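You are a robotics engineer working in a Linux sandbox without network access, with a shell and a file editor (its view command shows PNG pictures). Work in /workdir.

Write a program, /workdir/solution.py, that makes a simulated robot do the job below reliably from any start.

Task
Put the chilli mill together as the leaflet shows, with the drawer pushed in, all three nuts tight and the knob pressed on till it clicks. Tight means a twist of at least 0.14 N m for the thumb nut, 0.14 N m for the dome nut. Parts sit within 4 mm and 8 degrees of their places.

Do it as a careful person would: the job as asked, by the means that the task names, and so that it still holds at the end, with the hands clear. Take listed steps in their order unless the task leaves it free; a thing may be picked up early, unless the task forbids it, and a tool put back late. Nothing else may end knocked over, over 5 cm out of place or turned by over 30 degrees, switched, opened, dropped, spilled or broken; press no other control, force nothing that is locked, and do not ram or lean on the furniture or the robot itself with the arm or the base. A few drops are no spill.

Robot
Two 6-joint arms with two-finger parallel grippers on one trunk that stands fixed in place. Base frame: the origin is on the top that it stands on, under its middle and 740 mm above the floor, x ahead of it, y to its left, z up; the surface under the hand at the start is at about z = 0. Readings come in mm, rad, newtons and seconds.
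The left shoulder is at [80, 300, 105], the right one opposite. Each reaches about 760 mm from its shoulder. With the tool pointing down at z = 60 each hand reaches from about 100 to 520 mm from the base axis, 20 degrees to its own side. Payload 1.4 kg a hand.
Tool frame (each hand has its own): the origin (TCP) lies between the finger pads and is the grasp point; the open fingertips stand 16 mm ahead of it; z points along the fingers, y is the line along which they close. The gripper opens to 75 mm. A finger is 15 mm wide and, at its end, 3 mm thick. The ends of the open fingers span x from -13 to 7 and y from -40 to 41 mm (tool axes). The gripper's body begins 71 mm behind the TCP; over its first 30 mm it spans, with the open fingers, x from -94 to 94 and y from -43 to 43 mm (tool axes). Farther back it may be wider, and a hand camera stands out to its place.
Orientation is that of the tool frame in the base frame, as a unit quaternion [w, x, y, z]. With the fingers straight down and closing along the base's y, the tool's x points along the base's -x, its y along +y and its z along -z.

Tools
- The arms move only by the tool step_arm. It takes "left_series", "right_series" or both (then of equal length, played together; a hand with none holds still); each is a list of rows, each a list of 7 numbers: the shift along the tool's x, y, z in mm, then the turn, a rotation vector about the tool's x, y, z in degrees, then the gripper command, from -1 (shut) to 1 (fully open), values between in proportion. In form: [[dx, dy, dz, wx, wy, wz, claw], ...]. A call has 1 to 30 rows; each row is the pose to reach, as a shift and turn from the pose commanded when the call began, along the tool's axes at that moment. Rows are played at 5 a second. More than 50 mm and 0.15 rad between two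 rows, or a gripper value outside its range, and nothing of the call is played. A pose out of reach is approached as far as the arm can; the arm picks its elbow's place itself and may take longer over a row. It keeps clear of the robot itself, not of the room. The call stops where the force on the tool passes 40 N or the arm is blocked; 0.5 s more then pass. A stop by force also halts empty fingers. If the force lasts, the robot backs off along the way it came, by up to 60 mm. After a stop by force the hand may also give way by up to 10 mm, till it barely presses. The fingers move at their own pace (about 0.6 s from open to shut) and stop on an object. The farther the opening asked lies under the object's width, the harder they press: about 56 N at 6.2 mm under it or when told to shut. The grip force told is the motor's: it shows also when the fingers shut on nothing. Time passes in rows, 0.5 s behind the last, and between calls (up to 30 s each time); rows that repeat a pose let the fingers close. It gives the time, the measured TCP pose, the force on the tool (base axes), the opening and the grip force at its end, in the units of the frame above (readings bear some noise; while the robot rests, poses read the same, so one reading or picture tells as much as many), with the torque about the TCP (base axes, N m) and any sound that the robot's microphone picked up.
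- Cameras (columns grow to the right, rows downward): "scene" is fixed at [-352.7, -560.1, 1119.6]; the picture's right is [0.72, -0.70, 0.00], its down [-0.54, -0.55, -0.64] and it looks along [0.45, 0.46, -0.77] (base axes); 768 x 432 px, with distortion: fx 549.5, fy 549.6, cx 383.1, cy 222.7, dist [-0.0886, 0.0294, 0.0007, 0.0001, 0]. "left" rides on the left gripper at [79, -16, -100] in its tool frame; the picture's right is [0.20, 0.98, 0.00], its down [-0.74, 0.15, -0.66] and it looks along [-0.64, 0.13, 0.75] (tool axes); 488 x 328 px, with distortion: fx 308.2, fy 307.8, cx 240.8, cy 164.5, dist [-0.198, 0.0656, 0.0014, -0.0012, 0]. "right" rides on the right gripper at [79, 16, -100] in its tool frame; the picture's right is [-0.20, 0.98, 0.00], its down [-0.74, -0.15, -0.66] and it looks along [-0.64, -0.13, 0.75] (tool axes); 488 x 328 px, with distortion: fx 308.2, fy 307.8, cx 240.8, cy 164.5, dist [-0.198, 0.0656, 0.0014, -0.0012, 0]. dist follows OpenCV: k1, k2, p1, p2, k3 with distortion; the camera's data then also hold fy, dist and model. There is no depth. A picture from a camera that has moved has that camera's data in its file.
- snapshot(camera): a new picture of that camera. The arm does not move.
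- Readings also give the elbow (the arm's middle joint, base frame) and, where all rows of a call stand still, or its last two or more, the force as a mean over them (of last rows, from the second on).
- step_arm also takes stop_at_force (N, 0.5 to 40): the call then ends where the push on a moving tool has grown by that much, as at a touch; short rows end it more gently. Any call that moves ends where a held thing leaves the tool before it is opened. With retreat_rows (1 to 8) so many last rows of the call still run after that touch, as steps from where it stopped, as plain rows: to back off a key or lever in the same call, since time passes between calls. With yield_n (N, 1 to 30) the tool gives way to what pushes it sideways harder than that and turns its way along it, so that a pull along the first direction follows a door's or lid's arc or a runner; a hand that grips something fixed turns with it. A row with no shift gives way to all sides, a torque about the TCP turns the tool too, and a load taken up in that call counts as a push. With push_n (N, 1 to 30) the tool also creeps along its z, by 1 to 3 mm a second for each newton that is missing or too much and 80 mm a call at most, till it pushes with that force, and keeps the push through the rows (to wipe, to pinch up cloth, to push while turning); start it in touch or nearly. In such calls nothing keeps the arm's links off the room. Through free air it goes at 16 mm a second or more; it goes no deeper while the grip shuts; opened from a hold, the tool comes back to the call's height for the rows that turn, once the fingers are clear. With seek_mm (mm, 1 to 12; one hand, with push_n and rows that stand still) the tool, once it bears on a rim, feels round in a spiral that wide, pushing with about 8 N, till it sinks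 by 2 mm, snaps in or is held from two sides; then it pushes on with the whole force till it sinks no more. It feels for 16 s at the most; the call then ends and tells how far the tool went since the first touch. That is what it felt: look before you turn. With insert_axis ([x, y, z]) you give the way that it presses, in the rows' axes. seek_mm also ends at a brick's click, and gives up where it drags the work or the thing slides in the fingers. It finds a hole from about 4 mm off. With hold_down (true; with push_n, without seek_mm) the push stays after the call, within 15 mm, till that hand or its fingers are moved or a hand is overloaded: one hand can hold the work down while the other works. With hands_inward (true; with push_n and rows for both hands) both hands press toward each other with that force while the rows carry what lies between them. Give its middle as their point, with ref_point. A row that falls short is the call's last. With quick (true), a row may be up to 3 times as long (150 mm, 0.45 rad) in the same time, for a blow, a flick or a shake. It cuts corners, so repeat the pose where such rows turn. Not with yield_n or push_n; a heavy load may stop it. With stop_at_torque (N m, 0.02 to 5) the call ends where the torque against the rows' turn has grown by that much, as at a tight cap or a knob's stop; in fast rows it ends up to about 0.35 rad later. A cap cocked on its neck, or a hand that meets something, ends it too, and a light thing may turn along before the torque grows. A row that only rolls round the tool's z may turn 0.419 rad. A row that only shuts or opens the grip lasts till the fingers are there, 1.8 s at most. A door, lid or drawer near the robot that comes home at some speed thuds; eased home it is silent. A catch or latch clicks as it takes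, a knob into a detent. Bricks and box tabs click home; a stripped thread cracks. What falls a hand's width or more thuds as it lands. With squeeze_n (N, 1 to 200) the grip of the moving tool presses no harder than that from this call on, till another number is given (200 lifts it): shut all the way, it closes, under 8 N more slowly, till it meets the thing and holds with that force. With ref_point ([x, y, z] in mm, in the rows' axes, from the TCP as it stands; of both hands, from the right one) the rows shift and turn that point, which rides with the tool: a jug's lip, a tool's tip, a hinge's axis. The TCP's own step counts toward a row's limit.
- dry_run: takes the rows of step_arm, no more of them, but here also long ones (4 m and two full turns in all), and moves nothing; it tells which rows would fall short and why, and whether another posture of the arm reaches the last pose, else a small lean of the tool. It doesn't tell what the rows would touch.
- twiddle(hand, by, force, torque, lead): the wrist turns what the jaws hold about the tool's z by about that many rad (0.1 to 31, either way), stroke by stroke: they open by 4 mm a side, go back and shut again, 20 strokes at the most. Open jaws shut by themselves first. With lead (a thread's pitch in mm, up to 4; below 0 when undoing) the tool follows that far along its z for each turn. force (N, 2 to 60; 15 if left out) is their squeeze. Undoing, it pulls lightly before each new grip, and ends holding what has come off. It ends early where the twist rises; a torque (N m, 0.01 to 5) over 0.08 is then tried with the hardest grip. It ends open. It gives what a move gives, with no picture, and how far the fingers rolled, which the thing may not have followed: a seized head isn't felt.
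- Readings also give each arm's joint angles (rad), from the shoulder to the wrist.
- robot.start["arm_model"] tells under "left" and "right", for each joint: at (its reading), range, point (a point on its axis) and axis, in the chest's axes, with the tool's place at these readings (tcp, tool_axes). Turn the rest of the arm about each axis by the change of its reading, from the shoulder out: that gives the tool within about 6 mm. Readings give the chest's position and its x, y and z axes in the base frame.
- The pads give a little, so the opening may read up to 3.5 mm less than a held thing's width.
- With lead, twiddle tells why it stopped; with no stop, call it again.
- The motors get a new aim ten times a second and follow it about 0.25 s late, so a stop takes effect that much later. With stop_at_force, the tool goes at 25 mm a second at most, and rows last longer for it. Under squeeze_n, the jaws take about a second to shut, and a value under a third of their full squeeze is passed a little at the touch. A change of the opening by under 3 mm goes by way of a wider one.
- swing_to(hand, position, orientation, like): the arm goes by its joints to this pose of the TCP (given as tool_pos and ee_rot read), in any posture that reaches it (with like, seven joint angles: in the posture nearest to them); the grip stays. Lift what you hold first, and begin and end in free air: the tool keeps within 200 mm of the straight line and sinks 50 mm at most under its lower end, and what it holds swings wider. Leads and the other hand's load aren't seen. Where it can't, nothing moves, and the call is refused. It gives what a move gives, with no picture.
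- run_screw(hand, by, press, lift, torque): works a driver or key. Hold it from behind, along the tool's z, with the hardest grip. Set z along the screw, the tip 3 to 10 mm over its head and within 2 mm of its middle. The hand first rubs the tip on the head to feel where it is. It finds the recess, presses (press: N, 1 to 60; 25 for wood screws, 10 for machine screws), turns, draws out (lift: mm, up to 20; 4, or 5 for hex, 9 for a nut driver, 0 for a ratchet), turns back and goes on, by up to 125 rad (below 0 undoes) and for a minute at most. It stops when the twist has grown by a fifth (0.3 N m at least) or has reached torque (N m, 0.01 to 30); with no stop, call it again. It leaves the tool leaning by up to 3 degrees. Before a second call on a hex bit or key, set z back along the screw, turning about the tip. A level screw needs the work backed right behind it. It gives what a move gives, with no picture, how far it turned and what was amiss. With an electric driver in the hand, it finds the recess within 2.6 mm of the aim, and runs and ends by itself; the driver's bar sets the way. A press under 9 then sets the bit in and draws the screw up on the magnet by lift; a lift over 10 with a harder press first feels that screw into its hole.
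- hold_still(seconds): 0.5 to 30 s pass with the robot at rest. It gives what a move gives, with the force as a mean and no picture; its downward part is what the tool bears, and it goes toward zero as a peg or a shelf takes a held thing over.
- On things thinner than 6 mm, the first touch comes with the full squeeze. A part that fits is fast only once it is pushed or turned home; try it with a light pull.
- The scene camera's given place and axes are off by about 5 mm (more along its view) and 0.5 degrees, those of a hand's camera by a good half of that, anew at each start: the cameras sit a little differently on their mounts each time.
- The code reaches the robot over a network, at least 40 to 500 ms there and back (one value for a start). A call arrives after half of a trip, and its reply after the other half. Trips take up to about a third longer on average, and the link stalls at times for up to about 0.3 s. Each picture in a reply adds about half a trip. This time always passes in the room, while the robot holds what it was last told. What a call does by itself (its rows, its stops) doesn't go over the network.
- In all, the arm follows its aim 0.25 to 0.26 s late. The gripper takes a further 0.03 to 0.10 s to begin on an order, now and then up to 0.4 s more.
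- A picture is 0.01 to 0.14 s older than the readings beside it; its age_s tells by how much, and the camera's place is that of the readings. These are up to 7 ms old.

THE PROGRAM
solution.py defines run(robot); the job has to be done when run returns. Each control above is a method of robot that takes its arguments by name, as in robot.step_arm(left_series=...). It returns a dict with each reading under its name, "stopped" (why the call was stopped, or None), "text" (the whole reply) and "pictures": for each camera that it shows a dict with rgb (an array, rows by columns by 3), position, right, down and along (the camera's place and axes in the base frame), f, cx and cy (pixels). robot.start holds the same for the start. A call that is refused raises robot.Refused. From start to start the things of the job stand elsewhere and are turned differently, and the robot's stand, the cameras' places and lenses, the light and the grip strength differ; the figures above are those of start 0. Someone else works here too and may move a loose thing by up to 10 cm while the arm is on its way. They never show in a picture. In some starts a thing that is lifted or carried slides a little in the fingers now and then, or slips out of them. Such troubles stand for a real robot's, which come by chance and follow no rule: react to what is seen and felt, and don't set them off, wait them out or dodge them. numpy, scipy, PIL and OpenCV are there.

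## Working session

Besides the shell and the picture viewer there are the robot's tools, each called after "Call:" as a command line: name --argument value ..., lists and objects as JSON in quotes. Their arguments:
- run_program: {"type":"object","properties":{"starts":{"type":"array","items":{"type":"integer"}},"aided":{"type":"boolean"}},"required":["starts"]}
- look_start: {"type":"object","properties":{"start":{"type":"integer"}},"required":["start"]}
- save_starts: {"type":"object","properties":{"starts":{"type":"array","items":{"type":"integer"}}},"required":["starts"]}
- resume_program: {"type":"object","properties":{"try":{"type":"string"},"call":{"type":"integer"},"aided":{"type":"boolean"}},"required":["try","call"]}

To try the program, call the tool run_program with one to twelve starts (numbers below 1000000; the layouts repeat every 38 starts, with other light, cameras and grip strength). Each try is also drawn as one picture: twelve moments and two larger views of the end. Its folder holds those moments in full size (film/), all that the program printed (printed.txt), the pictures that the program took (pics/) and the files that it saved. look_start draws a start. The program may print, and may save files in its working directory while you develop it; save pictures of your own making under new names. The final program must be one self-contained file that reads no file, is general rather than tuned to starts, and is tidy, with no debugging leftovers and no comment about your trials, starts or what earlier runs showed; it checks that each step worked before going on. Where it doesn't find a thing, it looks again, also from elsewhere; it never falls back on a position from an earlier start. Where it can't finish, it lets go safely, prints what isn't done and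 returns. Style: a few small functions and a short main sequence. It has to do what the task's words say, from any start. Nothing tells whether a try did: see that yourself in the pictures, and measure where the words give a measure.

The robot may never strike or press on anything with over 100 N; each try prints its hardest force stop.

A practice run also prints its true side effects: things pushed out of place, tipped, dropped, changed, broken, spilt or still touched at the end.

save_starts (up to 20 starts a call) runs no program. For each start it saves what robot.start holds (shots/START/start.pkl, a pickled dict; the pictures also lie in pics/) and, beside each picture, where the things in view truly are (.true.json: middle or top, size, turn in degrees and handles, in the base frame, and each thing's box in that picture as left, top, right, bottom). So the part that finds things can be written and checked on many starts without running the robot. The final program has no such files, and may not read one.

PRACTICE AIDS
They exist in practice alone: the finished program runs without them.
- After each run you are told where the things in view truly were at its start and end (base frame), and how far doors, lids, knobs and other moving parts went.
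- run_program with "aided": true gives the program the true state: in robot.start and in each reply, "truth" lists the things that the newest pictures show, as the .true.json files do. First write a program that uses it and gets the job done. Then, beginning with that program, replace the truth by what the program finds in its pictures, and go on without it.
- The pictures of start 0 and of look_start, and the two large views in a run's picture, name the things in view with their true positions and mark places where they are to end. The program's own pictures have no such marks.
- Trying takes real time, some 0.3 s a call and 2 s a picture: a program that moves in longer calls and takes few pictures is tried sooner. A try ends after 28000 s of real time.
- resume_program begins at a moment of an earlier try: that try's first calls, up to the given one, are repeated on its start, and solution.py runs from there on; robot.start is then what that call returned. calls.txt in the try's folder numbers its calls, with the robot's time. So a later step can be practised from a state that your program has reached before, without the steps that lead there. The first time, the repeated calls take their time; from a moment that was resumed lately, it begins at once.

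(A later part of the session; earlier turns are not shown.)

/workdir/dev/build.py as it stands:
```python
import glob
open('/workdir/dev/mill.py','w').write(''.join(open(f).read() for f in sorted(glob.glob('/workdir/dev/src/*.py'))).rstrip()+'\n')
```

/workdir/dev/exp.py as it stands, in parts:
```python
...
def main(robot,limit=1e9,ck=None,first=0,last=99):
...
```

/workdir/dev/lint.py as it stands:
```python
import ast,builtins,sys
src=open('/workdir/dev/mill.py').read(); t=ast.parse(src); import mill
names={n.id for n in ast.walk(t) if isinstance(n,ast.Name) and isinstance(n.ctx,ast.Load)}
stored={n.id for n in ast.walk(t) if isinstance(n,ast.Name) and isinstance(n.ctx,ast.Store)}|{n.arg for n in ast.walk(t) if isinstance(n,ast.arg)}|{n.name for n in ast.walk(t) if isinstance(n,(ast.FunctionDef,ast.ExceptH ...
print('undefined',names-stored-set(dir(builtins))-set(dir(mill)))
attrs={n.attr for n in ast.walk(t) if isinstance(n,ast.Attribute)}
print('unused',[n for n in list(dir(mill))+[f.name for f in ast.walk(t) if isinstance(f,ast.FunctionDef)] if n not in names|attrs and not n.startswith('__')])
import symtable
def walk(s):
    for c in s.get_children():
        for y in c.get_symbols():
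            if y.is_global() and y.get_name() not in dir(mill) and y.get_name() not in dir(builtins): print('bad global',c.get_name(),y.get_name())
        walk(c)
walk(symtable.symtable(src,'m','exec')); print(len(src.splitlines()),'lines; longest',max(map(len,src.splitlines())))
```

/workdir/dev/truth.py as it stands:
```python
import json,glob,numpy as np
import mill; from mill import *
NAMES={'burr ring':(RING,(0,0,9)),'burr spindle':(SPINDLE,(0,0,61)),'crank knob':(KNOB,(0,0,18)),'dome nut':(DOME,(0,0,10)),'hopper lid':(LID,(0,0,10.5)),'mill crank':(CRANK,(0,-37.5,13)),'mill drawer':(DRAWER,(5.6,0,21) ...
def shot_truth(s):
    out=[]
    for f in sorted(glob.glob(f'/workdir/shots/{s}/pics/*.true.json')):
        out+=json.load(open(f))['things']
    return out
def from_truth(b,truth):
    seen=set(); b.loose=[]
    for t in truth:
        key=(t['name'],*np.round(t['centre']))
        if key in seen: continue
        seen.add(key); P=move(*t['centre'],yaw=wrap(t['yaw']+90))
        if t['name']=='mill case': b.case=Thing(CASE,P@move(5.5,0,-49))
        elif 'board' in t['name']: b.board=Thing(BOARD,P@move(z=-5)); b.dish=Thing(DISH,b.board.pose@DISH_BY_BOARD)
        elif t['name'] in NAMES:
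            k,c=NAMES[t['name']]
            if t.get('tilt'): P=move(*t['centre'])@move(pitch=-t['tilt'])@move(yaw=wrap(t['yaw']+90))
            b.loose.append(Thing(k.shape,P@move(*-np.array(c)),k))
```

```bash
cd /workdir/dev; cat src/80_fit.py src/90_main.py
```

```text
# ---------------------------------------------------------------- fitting

@dataclass
class Gate:
    """A height over its seat at which a part may catch, and the way in which it is worked past that."""
    height: float
    way: object = None
    radius: float = 0
    tilt: float = 0
    turn: float = 0
    depth: float = 6        # how far it can go on below


@dataclass
class Seat:
    """Where a kind of part belongs in the case's frame, and what lies on its way there."""
    kind: Kind
    place: tuple
    gates: tuple = ()
    proud: float = 0        # how high it rests before it is screwed or pressed home
    hover: float = 5


def wobble(gate, above, attempt, skid):
    """Poses over the seat that come down on a gate and circle there, low side first, making up for the skid."""
    fall = np.arange(above, 2, -3)[1:]
    row = np.arange(-len(fall), 30)
    angle = row * np.pi / (5 if gate.tilt else 3)
    vigour = np.interp(row, (2, 6, 20, 28), (0, 0.6, 1, 0)) * (1 + 0.2 * attempt)
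    tilt = gate.tilt * np.interp(row, (2, 5, 18, 27), (0, 1, 1, 0))
    x, y = np.outer(skid, np.interp(row, (0, 4, 22, 29), (0, -3, -3.5, 0))) + gate.radius * vigour * [np.cos(angle), np.sin(angle)]
    z = np.r_[fall, np.interp(range(30), (0, 4, 22, 29), (1, -3.5, -4, -gate.depth - 3))]
    return move(x, y, gate.height + z, -tilt * np.sin(angle), tilt * np.cos(angle), gate.turn * vigour * np.sin(row * np.pi / 7))


def corner_first(gate, above, attempt, skid):
    """Poses that dip one corner of a square into its pocket, drag it into the pocket's corner and set the square straight."""
    corner = np.where(skid < 0, -1, 1) * ((1, 1), (-1, -1), (1, 1), (1, -1), (-1, 1), (1, 1))[attempt]
    row = np.arange(30)
    pitch, roll = np.outer(corner * (1, -1), np.interp(row, (0, 2, 18, 24), (0, 1, 1, 0))) * gate.tilt
    x, y = (np.outer(corner, np.interp(row, (0, 2, 7, 17, 24, 29), (0, -1, -1, 2, 1.2, 0))) * gate.radius
            + np.outer(skid, np.interp(row, (6, 10, 24, 29), (0, -2, -3, 0))))
    z = np.interp(row, (0, 2, 7, 17, 24, 29), (above, 4, -2, -4.5, -7, -gate.depth - 3))
    return move(x, y, gate.height + z, roll, pitch, gate.turn * np.interp(row, (9, 12, 22, 27), (0, 1, 1, 0)) * np.sin(row * np.pi / 4))


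def work_down(bench, arm, goal, seat):
    """Lower the load onto its seat through one gate after the other."""
    def height():
        return (inv(goal) @ arm.load.pose)[2, 3]

    for gate in seat.gates:
        first = gate is seat.gates[0]
        if not gate.way:
            align(bench, arm, goal @ move(z=gate.height + 6), 2)
            continue
        for attempt in range(7):
            if height() < gate.height - 2.5:
                break
            if attempt == 6:
                raise Trouble('the %s does not go down' % seat.kind.name)
            if attempt or first or height() > gate.height + 12:
                align(bench, arm, goal @ move(z=gate.height + (seat.hover if first else 4)), 1)
            skid = (arm.skid(arm.load.pose[:3, 3]) @ goal[:3, :3])[:2]
            steer(arm, goal @ gate.way(gate, height() - gate.height, attempt, skid))
            regard_load(bench, arm)


def bring(bench, seat, goal):
    """Fetch a part and lower it onto its seat; the hand still holds it."""
    rise = seat.gates[0].height + seat.hover + 6
    carry = fetch(bench, seat.kind, lifted(goal, rise))
    travel(bench, carry.arm, carry.goal @ move(z=rise + 14) @ inv(carry.arm.grip))
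    check_grip(bench, carry)
    work_down(bench, carry.arm, carry.goal, seat)
    return carry


def on_seat(part, seat):
    off = untwist(inv(seat) @ part.pose)
    return norm(off[:3]) < (3 if part.kind is KNOB else 3.5) and norm(off[3:5]) < 6


def confirm(bench, part, seat, views=()):
    """Count a loose part as fitted if one of two pictures shows it at the pose of its seat."""
    part.pose, views = seat, list(views)
    for index in range(2):
        views += [close_look(bench, part.middle, views)] if index == len(views) else []
        pose, part.pose = part.pose, seat
        if not track(bench, views[index], part, 2):
            part.pose = pose
        elif on_seat(part, seat):
            bench.loose.remove(part)
            bench.fitted.append(part)
            part.pose = part.pose if part.kind is CRANK else seat
            return part
    if part.pose is seat:
        bench.forget(part)
    raise Trouble('the %s is not on its seat' % part.kind.name)


def retrace(bench, seat, goal):
    """Look for a part that was lost over its seat, where it may lie or hang on a gate."""
    for part in list(bench.lost):
        if part.kind is seat.kind and norm((part.pose - goal)[:2, 3]) < 30:
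            view = close_look(bench, Thing(part.shape, goal).middle)
            heights = goal[2, 3] + np.array([0, seat.proud, *(gate.height for gate in seat.gates)])
            pose, fit = max((fit_thing(view, Thing(part.shape, guess, part.kind), spread(2, 2, 2, 3, 3, 8), bench.things())
                             for guess in move(*goal[:2, 3], heights, yaw=heading(part.pose))), key=lambda option: option[1].support)
            if fit.support > 0.42:
                part.pose = pose
                bench.lost.remove(part)
                bench.loose.append(part)


def fit_part(bench, seat):
    """Put a part on its seat, unless a mishap has left it there."""
    goal = bench.case.pose @ move(*seat.place)
    retrace(bench, seat, goal)
    for part in locate(bench, seat.kind):
        turn = heading(part.pose) - wrap(heading(part.pose) - heading(goal), 360 / part.kind.symmetry)
        place = move(*goal[:2, 3], np.clip(part.pose[2, 3], goal[2, 3], goal[2, 3] + seat.proud), yaw=turn)
        if on_seat(part, place):
            return confirm(bench, part, place)
    carry = bring(bench, seat, goal)
    part = carry.arm.load
    let_go(bench, carry.arm)
    return confirm(bench, part, carry.goal @ move(z=seat.proud), [look(bench, carry.arm)])


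def clear_lane(bench):
    """Set aside what stands in the drawer's way."""
    lane = Thing(DRAWER_LANE, bench.case.pose)
    for part in list(bench.loose):
        if part.kind is not DRAWER and lane.distance(apply(part.pose, part.shape.points)).min() < 0:
            _, carry = choose(bench, [part], lifted(bench.case.pose @ move(z=170)), aside=True)
            if not approach(bench, part, carry):
                raise Trouble("the %s is in the drawer's way" % part.kind.name)
            take(bench, part, carry)
            set_down(bench, carry.arm, carry.goal)


def slide_in(bench, arm, home):
    """Set the drawer's rear end on the ledge, put one corner into the case and then the other."""
    rear = move(65)
    mouth = home @ move(-25)
    for side in (-1, 1, -1, 1):
        row = np.arange(30)
        x = np.interp(row, (0, 3, 9, 17, 22, 29), (-14, -12, -1, 3, 10, 28))
        y = np.interp(row, (9, 16, 20, 26), (-6, 4, 4, 0)) * side
        z = np.interp(row, (0, 4, 20, 29), (4, -2.5, -2, 0.5))
        yaw = np.interp(row, (15, 22), (-11, 0)) * side + np.interp(row, (19, 22, 29), (0, 2.5, 0)) * (-1) ** row
        poses = mouth @ move(x, y, z, yaw=yaw) @ move(pitch=np.interp(row, (16, 24), (3, 0))) @ inv(rear)
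        align(bench, arm, poses[0], 1.5)
        steer(arm, poses)
        regard_load(bench, arm)
        if (inv(mouth) @ arm.load.pose @ rear)[0, 3] > 15:
            return
    raise Trouble('the drawer does not go in')


def push_home(bench, drawer, home):
    """Push the drawer in by its pull with shut fingers."""
    start, end = (pose @ move(-66) for pose in (drawer.pose @ move(-3), home @ move(8)))
    tools, own = grips(PULL)
    side, *grip = cheapest(bench.stance_costs(PULL, [end, start, move(z=30) @ start], without(bench.obstacles(), drawer), own))
    arm, tool = bench.arms[side], tools[tuple(grip)]
    arm.set_opening(0)
    travel(bench, arm, move(z=30) @ start @ tool)
    look(bench, arm)
    arm.settle(arm.line(start @ tool))
    arm.follow(arm.line(end @ move(4) @ tool, 25))
    arm.follow(arm.line(move(z=10) @ end @ move(-20) @ tool))


def fit_drawer(bench, seat):
    home = bench.case.pose @ move(*seat.place)
    drawer = locate(bench, DRAWER)[0]
    if norm((inv(home) @ drawer.pose)[:3, 3] - (-35, 0, 0)) > 45 or abs((drawer.pose - home)[2, 3]) > 7:
        clear_lane(bench)
        carry = fetch(bench, DRAWER, home @ move([-64, -103, -103], [0, 18, -18], [0, 5, 5], yaw=[0, -11, 11]))
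        arm, drawer = carry.arm, carry.arm.load
        travel(bench, arm, home @ move(-104, 0, 20) @ inv(arm.grip))
        check_grip(bench, carry)
        slide_in(bench, arm, home)
        let_go(bench, arm)
        track(bench, look(bench, arm), drawer, 3)
    push_home(bench, drawer, home)
    drawer.pose = home
    if not track(bench, close_look(bench, apply(home, np.array([[-45, 0, 22]]))[0]), drawer, 3):
        bench.forget(drawer)
        raise Trouble('the drawer is not seen in the case')
    if (inv(home) @ drawer.pose)[0, 3] < -2.5:
        raise Trouble('the drawer is not pushed in')
    drawer.pose = home
    bench.loose.remove(drawer)
    bench.fitted.append(drawer)


def best_stroke(bench, kind, pose, obstacles):
    """The arm and the tool poses, in the nut's frame, of the longest clockwise turn that there is room for."""
    tools, own = grips(kind)
    costs = bench.stance_costs(kind, [pose] * 3, obstacles, 1.5 * own) + BLOCKED * np.array([bool(arm.load) for arm in bench.arms])[:, None, None, None]
    worst = np.maximum.accumulate([np.roll(costs, steps, 1) for steps in range(19)])
    steps, side, *grip = cheapest(worst + 80 / (np.arange(19) + 0.01)[:, None, None, None, None])
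    if worst[(steps, side, *grip)] >= BLOCKED or steps < 3:
        raise Trouble('there is no room to turn the %s' % kind.name)
    return bench.arms[side], move(yaw=-np.linspace(0, 10 * steps, steps // 2 + 2)) @ tools[tuple(grip)]


def stroke(arm, turn, width):
    """Open, swing back, grip lightly and turn along these joint rows."""
    back = turn[np.argmin(norm(turn - arm.read, axis=1))::-1]
    aims = arm.ahead(np.concatenate([[arm.read], back, [turn[0]] * 4, turn[1:]]))
    claws = np.where(np.arange(len(aims)) < len(back) + 3, 2 * (width + 9) / OPEN - 1, -1)
    return arm.command(aims, claws, squeeze_n=14, quick=True)


def nut_height(bench, arm, nut, goal):
    """How far over its seat a new picture shows the nut."""
    bench.fitted.remove(nut)
    view = look(bench, arm)
    pose, fit = fit_thing(view, nut, spread(1, 1, 1.5, 0.5, 0.5, 1), bench.things())
    bench.fitted.append(nut)
    if fit.support > 0.3:
        nut.pose = goal @ move(z=(inv(goal) @ pose)[2, 3])
    return (inv(goal) @ nut.pose)[2, 3]


def screw_down(bench, nut, goal):
    """Run a nut down in light, quick strokes, then tighten it till two slow ones in a row meet the torque."""
    arm, tools = best_stroke(bench, nut.kind, goal, without(bench.obstacles(), nut))
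    height, width = (inv(goal) @ nut.pose)[2, 3], nut.kind.width
    arm.set_opening(width + 14)
    travel(bench, arm, goal @ move(z=height + 15) @ tools[0] @ move(z=-25))
    look(bench, arm)
    arm.settle(arm.line(goal @ move(z=height) @ tools[0]))
    for count in range(60):
        reply = stroke(arm, arm.nearest(goal @ move(z=height - 0.3) @ tools), width)
        if count % 2 or height < 2.5 or reply['stopped']:
            height = nut_height(bench, arm, nut, goal)
        if height < 1.2 or not arm.holds(nut.kind):
            break
    angles = np.arange(2, min((len(tools) - 2) * 20, 110), 3.0)
    tight = 0
    for _ in range(16):
        pose = goal @ move(z=max(height - 0.3, 0))
        turn = arm.nearest(pose @ tools)
        arm.set_opening(width + 10)
        arm.follow(turn[np.argmin(norm(turn - arm.read, axis=1))::-1])
        height = nut_height(bench, arm, nut, goal)
        arm.settle(arm.line(pose @ tools[0]))
        arm.set_opening(0, squeeze_n=200)
        if not arm.holds(nut.kind):
            break
        reply = arm.follow(arm.nearest(pose @ move(yaw=-angles) @ tools[0]), stop_at_torque=0.25)
        tight = tight + 1 if reply['stopped'] and arm.holds(nut.kind) else 0
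        if tight == 2:
            break
    let_go(bench, arm)
    if tight < 2 or nut_height(bench, arm, nut, goal) > 2.5:
        raise Trouble('the %s does not get tight' % nut.kind.name)


def fitted_at(bench, seat):
    """The part on a seat, fitted now if it is not there yet."""
    place = bench.case.pose @ move(*seat.place)
    there = [part for part in bench.fitted if part.kind is seat.kind and norm((part.pose - place)[:3, 3]) < 15]
    return there[0] if there else fit_part(bench, seat)


def fit_thumb_nut(bench, seat):
    screw_down(bench, fitted_at(bench, seat), bench.case.pose @ move(*seat.place))


def crank_pin(bench):
    """The crank, and the pose of its pin's foot."""
    crank = next(part for part in bench.fitted if part.kind is CRANK)
    return crank, move(*bench.case.pose[:2, 3], crank.pose[2, 3], yaw=heading(crank.pose)) @ move(y=-78.1)


def fit_dome_nut(bench, seat):
    """The spindle turns freely, so the right hand holds the crank while the left one screws."""
    nut, goal = fitted_at(bench, seat), bench.case.pose @ move(*seat.place)
    (crank, pin), (tools, own), holder = crank_pin(bench), grips(CRANK_PIN), bench.arms[1]
    turning = [Thing(HAND, goal @ move(z=20, yaw=yaw) @ move(pitch=150)) for yaw in (-20, -90)]
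    costs = bench.stance_costs(CRANK_PIN, [pin], without(bench.obstacles(), crank) + turning, own, dip=-0.3)[1]
    if costs.min() >= BLOCKED:
        raise Trouble('the crank cannot be held')
    tool = tools[cheapest(costs)]
    holder.set_opening(30)
    travel(bench, holder, move(z=15) @ pin @ tool @ move(z=-30))
    track(bench, look(bench, holder), crank, 4)
    holder.settle(holder.line(crank_pin(bench)[1] @ tool))
    holder.set_opening(0, squeeze_n=200)
    holder.load, holder.grip = crank, inv(holder.tool) @ crank.pose
    if not 3 < holder.opening < 16:
        raise Trouble('the crank cannot be held')
    screw_down(bench, nut, goal)
    let_go(bench, holder)
    track(bench, look(bench, holder), crank, 4)


def press(arm, force):
    """Press the load straight down with a force, then ease off."""
    here = arm.read
    strain = arm.strain(here, arm.load.pose[:3, 3], (0, 0, -force))
    shares = np.array([0.3, 0.6, 0.8, 1, 1, 1, 0.5, 0])[:, None]
    return arm.command(here + shares * strain + arm.lead(here, shares * np.clip(strain / 0.01, -1, 1)))


def press_home(bench, arm, goal):
    """Press the knob on till it is heard to snap, or is seen to be home after a firm press."""
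    for force in (6, 12, 18, 24, 30):
        snapped = press(arm, force).get('heard') in ('snap', 'click')
        regard_load(bench, arm)
        if (arm.load.pose - goal)[2, 3] < (3 if snapped else 1.5 if force > 12 else -np.inf):
            return
    raise Trouble('the knob does not click')


def turn_crank(bench, arm, place):
    """Bring the knob in the hand to its place: that turns the crank as in the leaflet and sets the spindle straight."""
    crank, axis = crank_pin(bench)[0], bench.case.pose
    for _ in range(5):
        knob = arm.load.pose
        x, y = (inv(axis) @ knob)[:2, 3]
        angle = np.degrees(np.arctan2(x, -y))
        crank.pose = axis @ move(z=(crank.pose - axis)[2, 3], yaw=angle)
        if norm((knob - place)[:3, 3] * (1, 0.8, 0.6)) < 1.2:
            return
        share = np.linspace(0, 1, int(abs(angle) / 1.5) + 3)
        arc = (axis @ move(yaw=-angle * share) @ inv(axis) @ knob)[:, :3, 3]
        arc += np.outer(share, place[:3, 3] - arc[-1])
        arm.settle(arm.nearest(move(*(arc - knob[:3, 3]).T) @ arm.tool, arm.grip[:3, 3]))
        regard_load(bench, arm)


def fit_knob(bench, seat):
    """Put the knob on its pin, or grip it there if a mishap has left it so; press it on and set the crank."""
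    goal = crank_pin(bench)[1] @ move(z=5.4)
    retrace(bench, seat, goal)
    knob = locate(bench, KNOB)[0]
    if norm((knob.pose - goal)[:3, 3]) < 12:
        _, carry = choose(bench, [knob], lifted(goal))
        if not approach(bench, knob, carry):
            raise Trouble('the knob is not on its pin')
        grasp(bench, knob, carry)
    else:
        carry = bring(bench, seat, goal)
    arm, knob, place = carry.arm, carry.arm.load, bench.case.pose @ move(*seat.place)
    try:
        press_home(bench, arm, goal)
        bench.unsteady = CRANK, KNOB, SPINDLE, LID, SPACER, DOME
        turn_crank(bench, arm, place)
    finally:
        let_go(bench, arm)
    confirm(bench, knob, place @ move(yaw=heading(knob.pose)), [look(bench, arm)])


# ---------------------------------------------------------------- the job

STEPS = (
    (fit_drawer, Seat(DRAWER, (-30, 0, 21.5))),
    (fit_part, Seat(SPINDLE, (0, 0, 66), (Gate(6.3, wobble, 2.5, 6),), hover=12)),
    (fit_part, Seat(RING, (0, 0, 72.3), (Gate(116), Gate(7.2, corner_first, 2.5, 5, 4, depth=7)))),
    (fit_part, Seat(HOPPER, (0, 0, 79.8), (Gate(109), Gate(18.5, wobble, 4.5, depth=19)))),
    (fit_thumb_nut, Seat(NUT, (0, 66, 84.3), (Gate(13.7, wobble, 3.5),), proud=7)),
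    (fit_thumb_nut, Seat(NUT, (0, -66, 84.3), (Gate(13.7, wobble, 3.5),), proud=7)),
    (fit_part, Seat(LID, (0, 0, 132.4), (Gate(55.5, wobble, 2, depth=18), Gate(33, wobble, 3, depth=20), Gate(5.5, wobble, 3, 2, depth=5)))),
    (fit_part, Seat(SPACER, (0, 0, 153.3), (Gate(34.6, wobble, 2, depth=18), Gate(12.3, wobble, 3, depth=13)))),
    (fit_part, Seat(CRANK, (0, 0, 164.3), (Gate(23.6, wobble, 3, depth=10), Gate(11.1, wobble, 2.5, 2, 12, 11),
                                           Gate(6.5, wobble, 1.5, 2, 4)))),
    (fit_dome_nut, Seat(DOME, (0, 0, 177), (Gate(10.9, wobble, 3.5),), proud=6)),
    (fit_knob, Seat(KNOB, (0, -78.1, 170.7), (Gate(20.5, wobble, 3.5, depth=12),))),
)


def attempt(bench, step, *arguments):
    """Try a step and tell whether it worked; if not, get ready for a new try."""
    try:
        step(bench, *arguments)
        return True
    except Trouble as trouble:
        print(trouble)
        with suppress(Trouble):
            recover(bench)
        return False


def inspect(bench, done):
    """After a mishap, check the part fitted last if it is one that can fall off."""
    if bench.fitted and (bench.fitted[-1].kind is SPINDLE or len(bench.fitted) > done):
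        bench.loose.append(bench.fitted.pop())
        confirm(bench, bench.loose[-1], bench.loose[-1].pose)


def assemble(bench):
    """Work through the steps, going back if a fitted part has fallen off; tell how many are done."""
    done, mishaps = 0, [0] * len(STEPS)
    while done < len(STEPS) and max(mishaps) < 8:
        if attempt(bench, *STEPS[done]):
            done += 1
        else:
            mishaps[done] += 1
            attempt(bench, inspect, done)
            done = min(done, len(bench.fitted))
    return done


def run(robot):
    bench, done = Bench(robot), 0
    if attempt(bench, survey) or attempt(bench, survey):
        done = assemble(bench)
        for arm in bench.arms:
            attempt(bench, make_room, arm)
    left = [seat.kind.name for _, seat in STEPS[done:]]
    print('not done: ' + ', '.join(left) if left else 'the mill is put together')
```

```bash
cd /workdir/dev; python build.py; python lint.py; ls ../runs | tr '\n' ' ' | fold -w 200; echo; ls ../runs/022_start* -d | head -1 | xargs ls | head -40; df -h /workdir | tail -1
cat > /workdir/solution.py <<'E'
import sys; sys.path.insert(0,'/workdir/dev')
from exp import *
def run(robot): main(robot,limit=2400)
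E
```

```text
undefined set()
unused ['run', 'run']
2088 lines; longest 152
003_start0 004_start3 005_start3 006_start3 007_start3 008_start2 008_start3 009_start3 010_start2 010_start3 010_start41 011_start11 011_start19 011_start2 011_start20 011_start29 011_start3 011_star
t32 011_start4 011_start6 011_start7 011_start8 011_start9 012_start11 012_start19 012_start2 012_start20 012_start29 012_start3 012_start4 012_start6 012_start7 012_start8 013_start10 013_start11 013
_start2 013_start29 013_start3 013_start4 013_start6 013_start8 014_start12 014_start14 014_start16 014_start17 014_start18 014_start21 014_start23 014_start24 014_start28 014_start5 015_start0 015_st
art11 015_start17 015_start18 015_start2 015_start24 015_start5 015_start8 016_start10 016_start19 016_start26 016_start3 016_start33 016_start4 017_start12 017_start17 017_start18 017_start3 018_star
t14 018_start19 018_start21 018_start26 018_start4 019_start1 019_start13 019_start15 019_start20 019_start22 019_start27 019_start30 019_start31 019_start35 019_start37 019_start7 019_start9 020_star
t40 020_start42 020_start43 020_start47 020_start48 020_start50 020_start54 020_start59 020_start62 020_start65 020_start66 020_start71 021_start0 021_start1 021_start2 021_start3 021_start4 021_start
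5 022_start103 022_start107 022_start113 022_start42 022_start47 022_start48 022_start50 022_start62 022_start66 022_start71 022_start77 022_start89 023_start0 023_start1 023_start10 023_start11 023_s
tart2 023_start3 023_start4 023_start5 023_start6 023_start7 023_start8 023_start9 
calls.txt
ck_0.pkl
ck_0_106.pkl
ck_0_176.pkl
ck_0_392.pkl
ck_0_593.pkl
ck_1.pkl
ck_10.pkl
ck_2.pkl
ck_3.pkl
ck_4.pkl
ck_5.pkl
ck_6.pkl
ck_7.pkl
ck_8.pkl
ck_9.pkl
film
film.png
log.pkl
out.txt
ov
pics
printed.txt
solution.py
/dev/vda        252G  7.9G   74G  10% /
```

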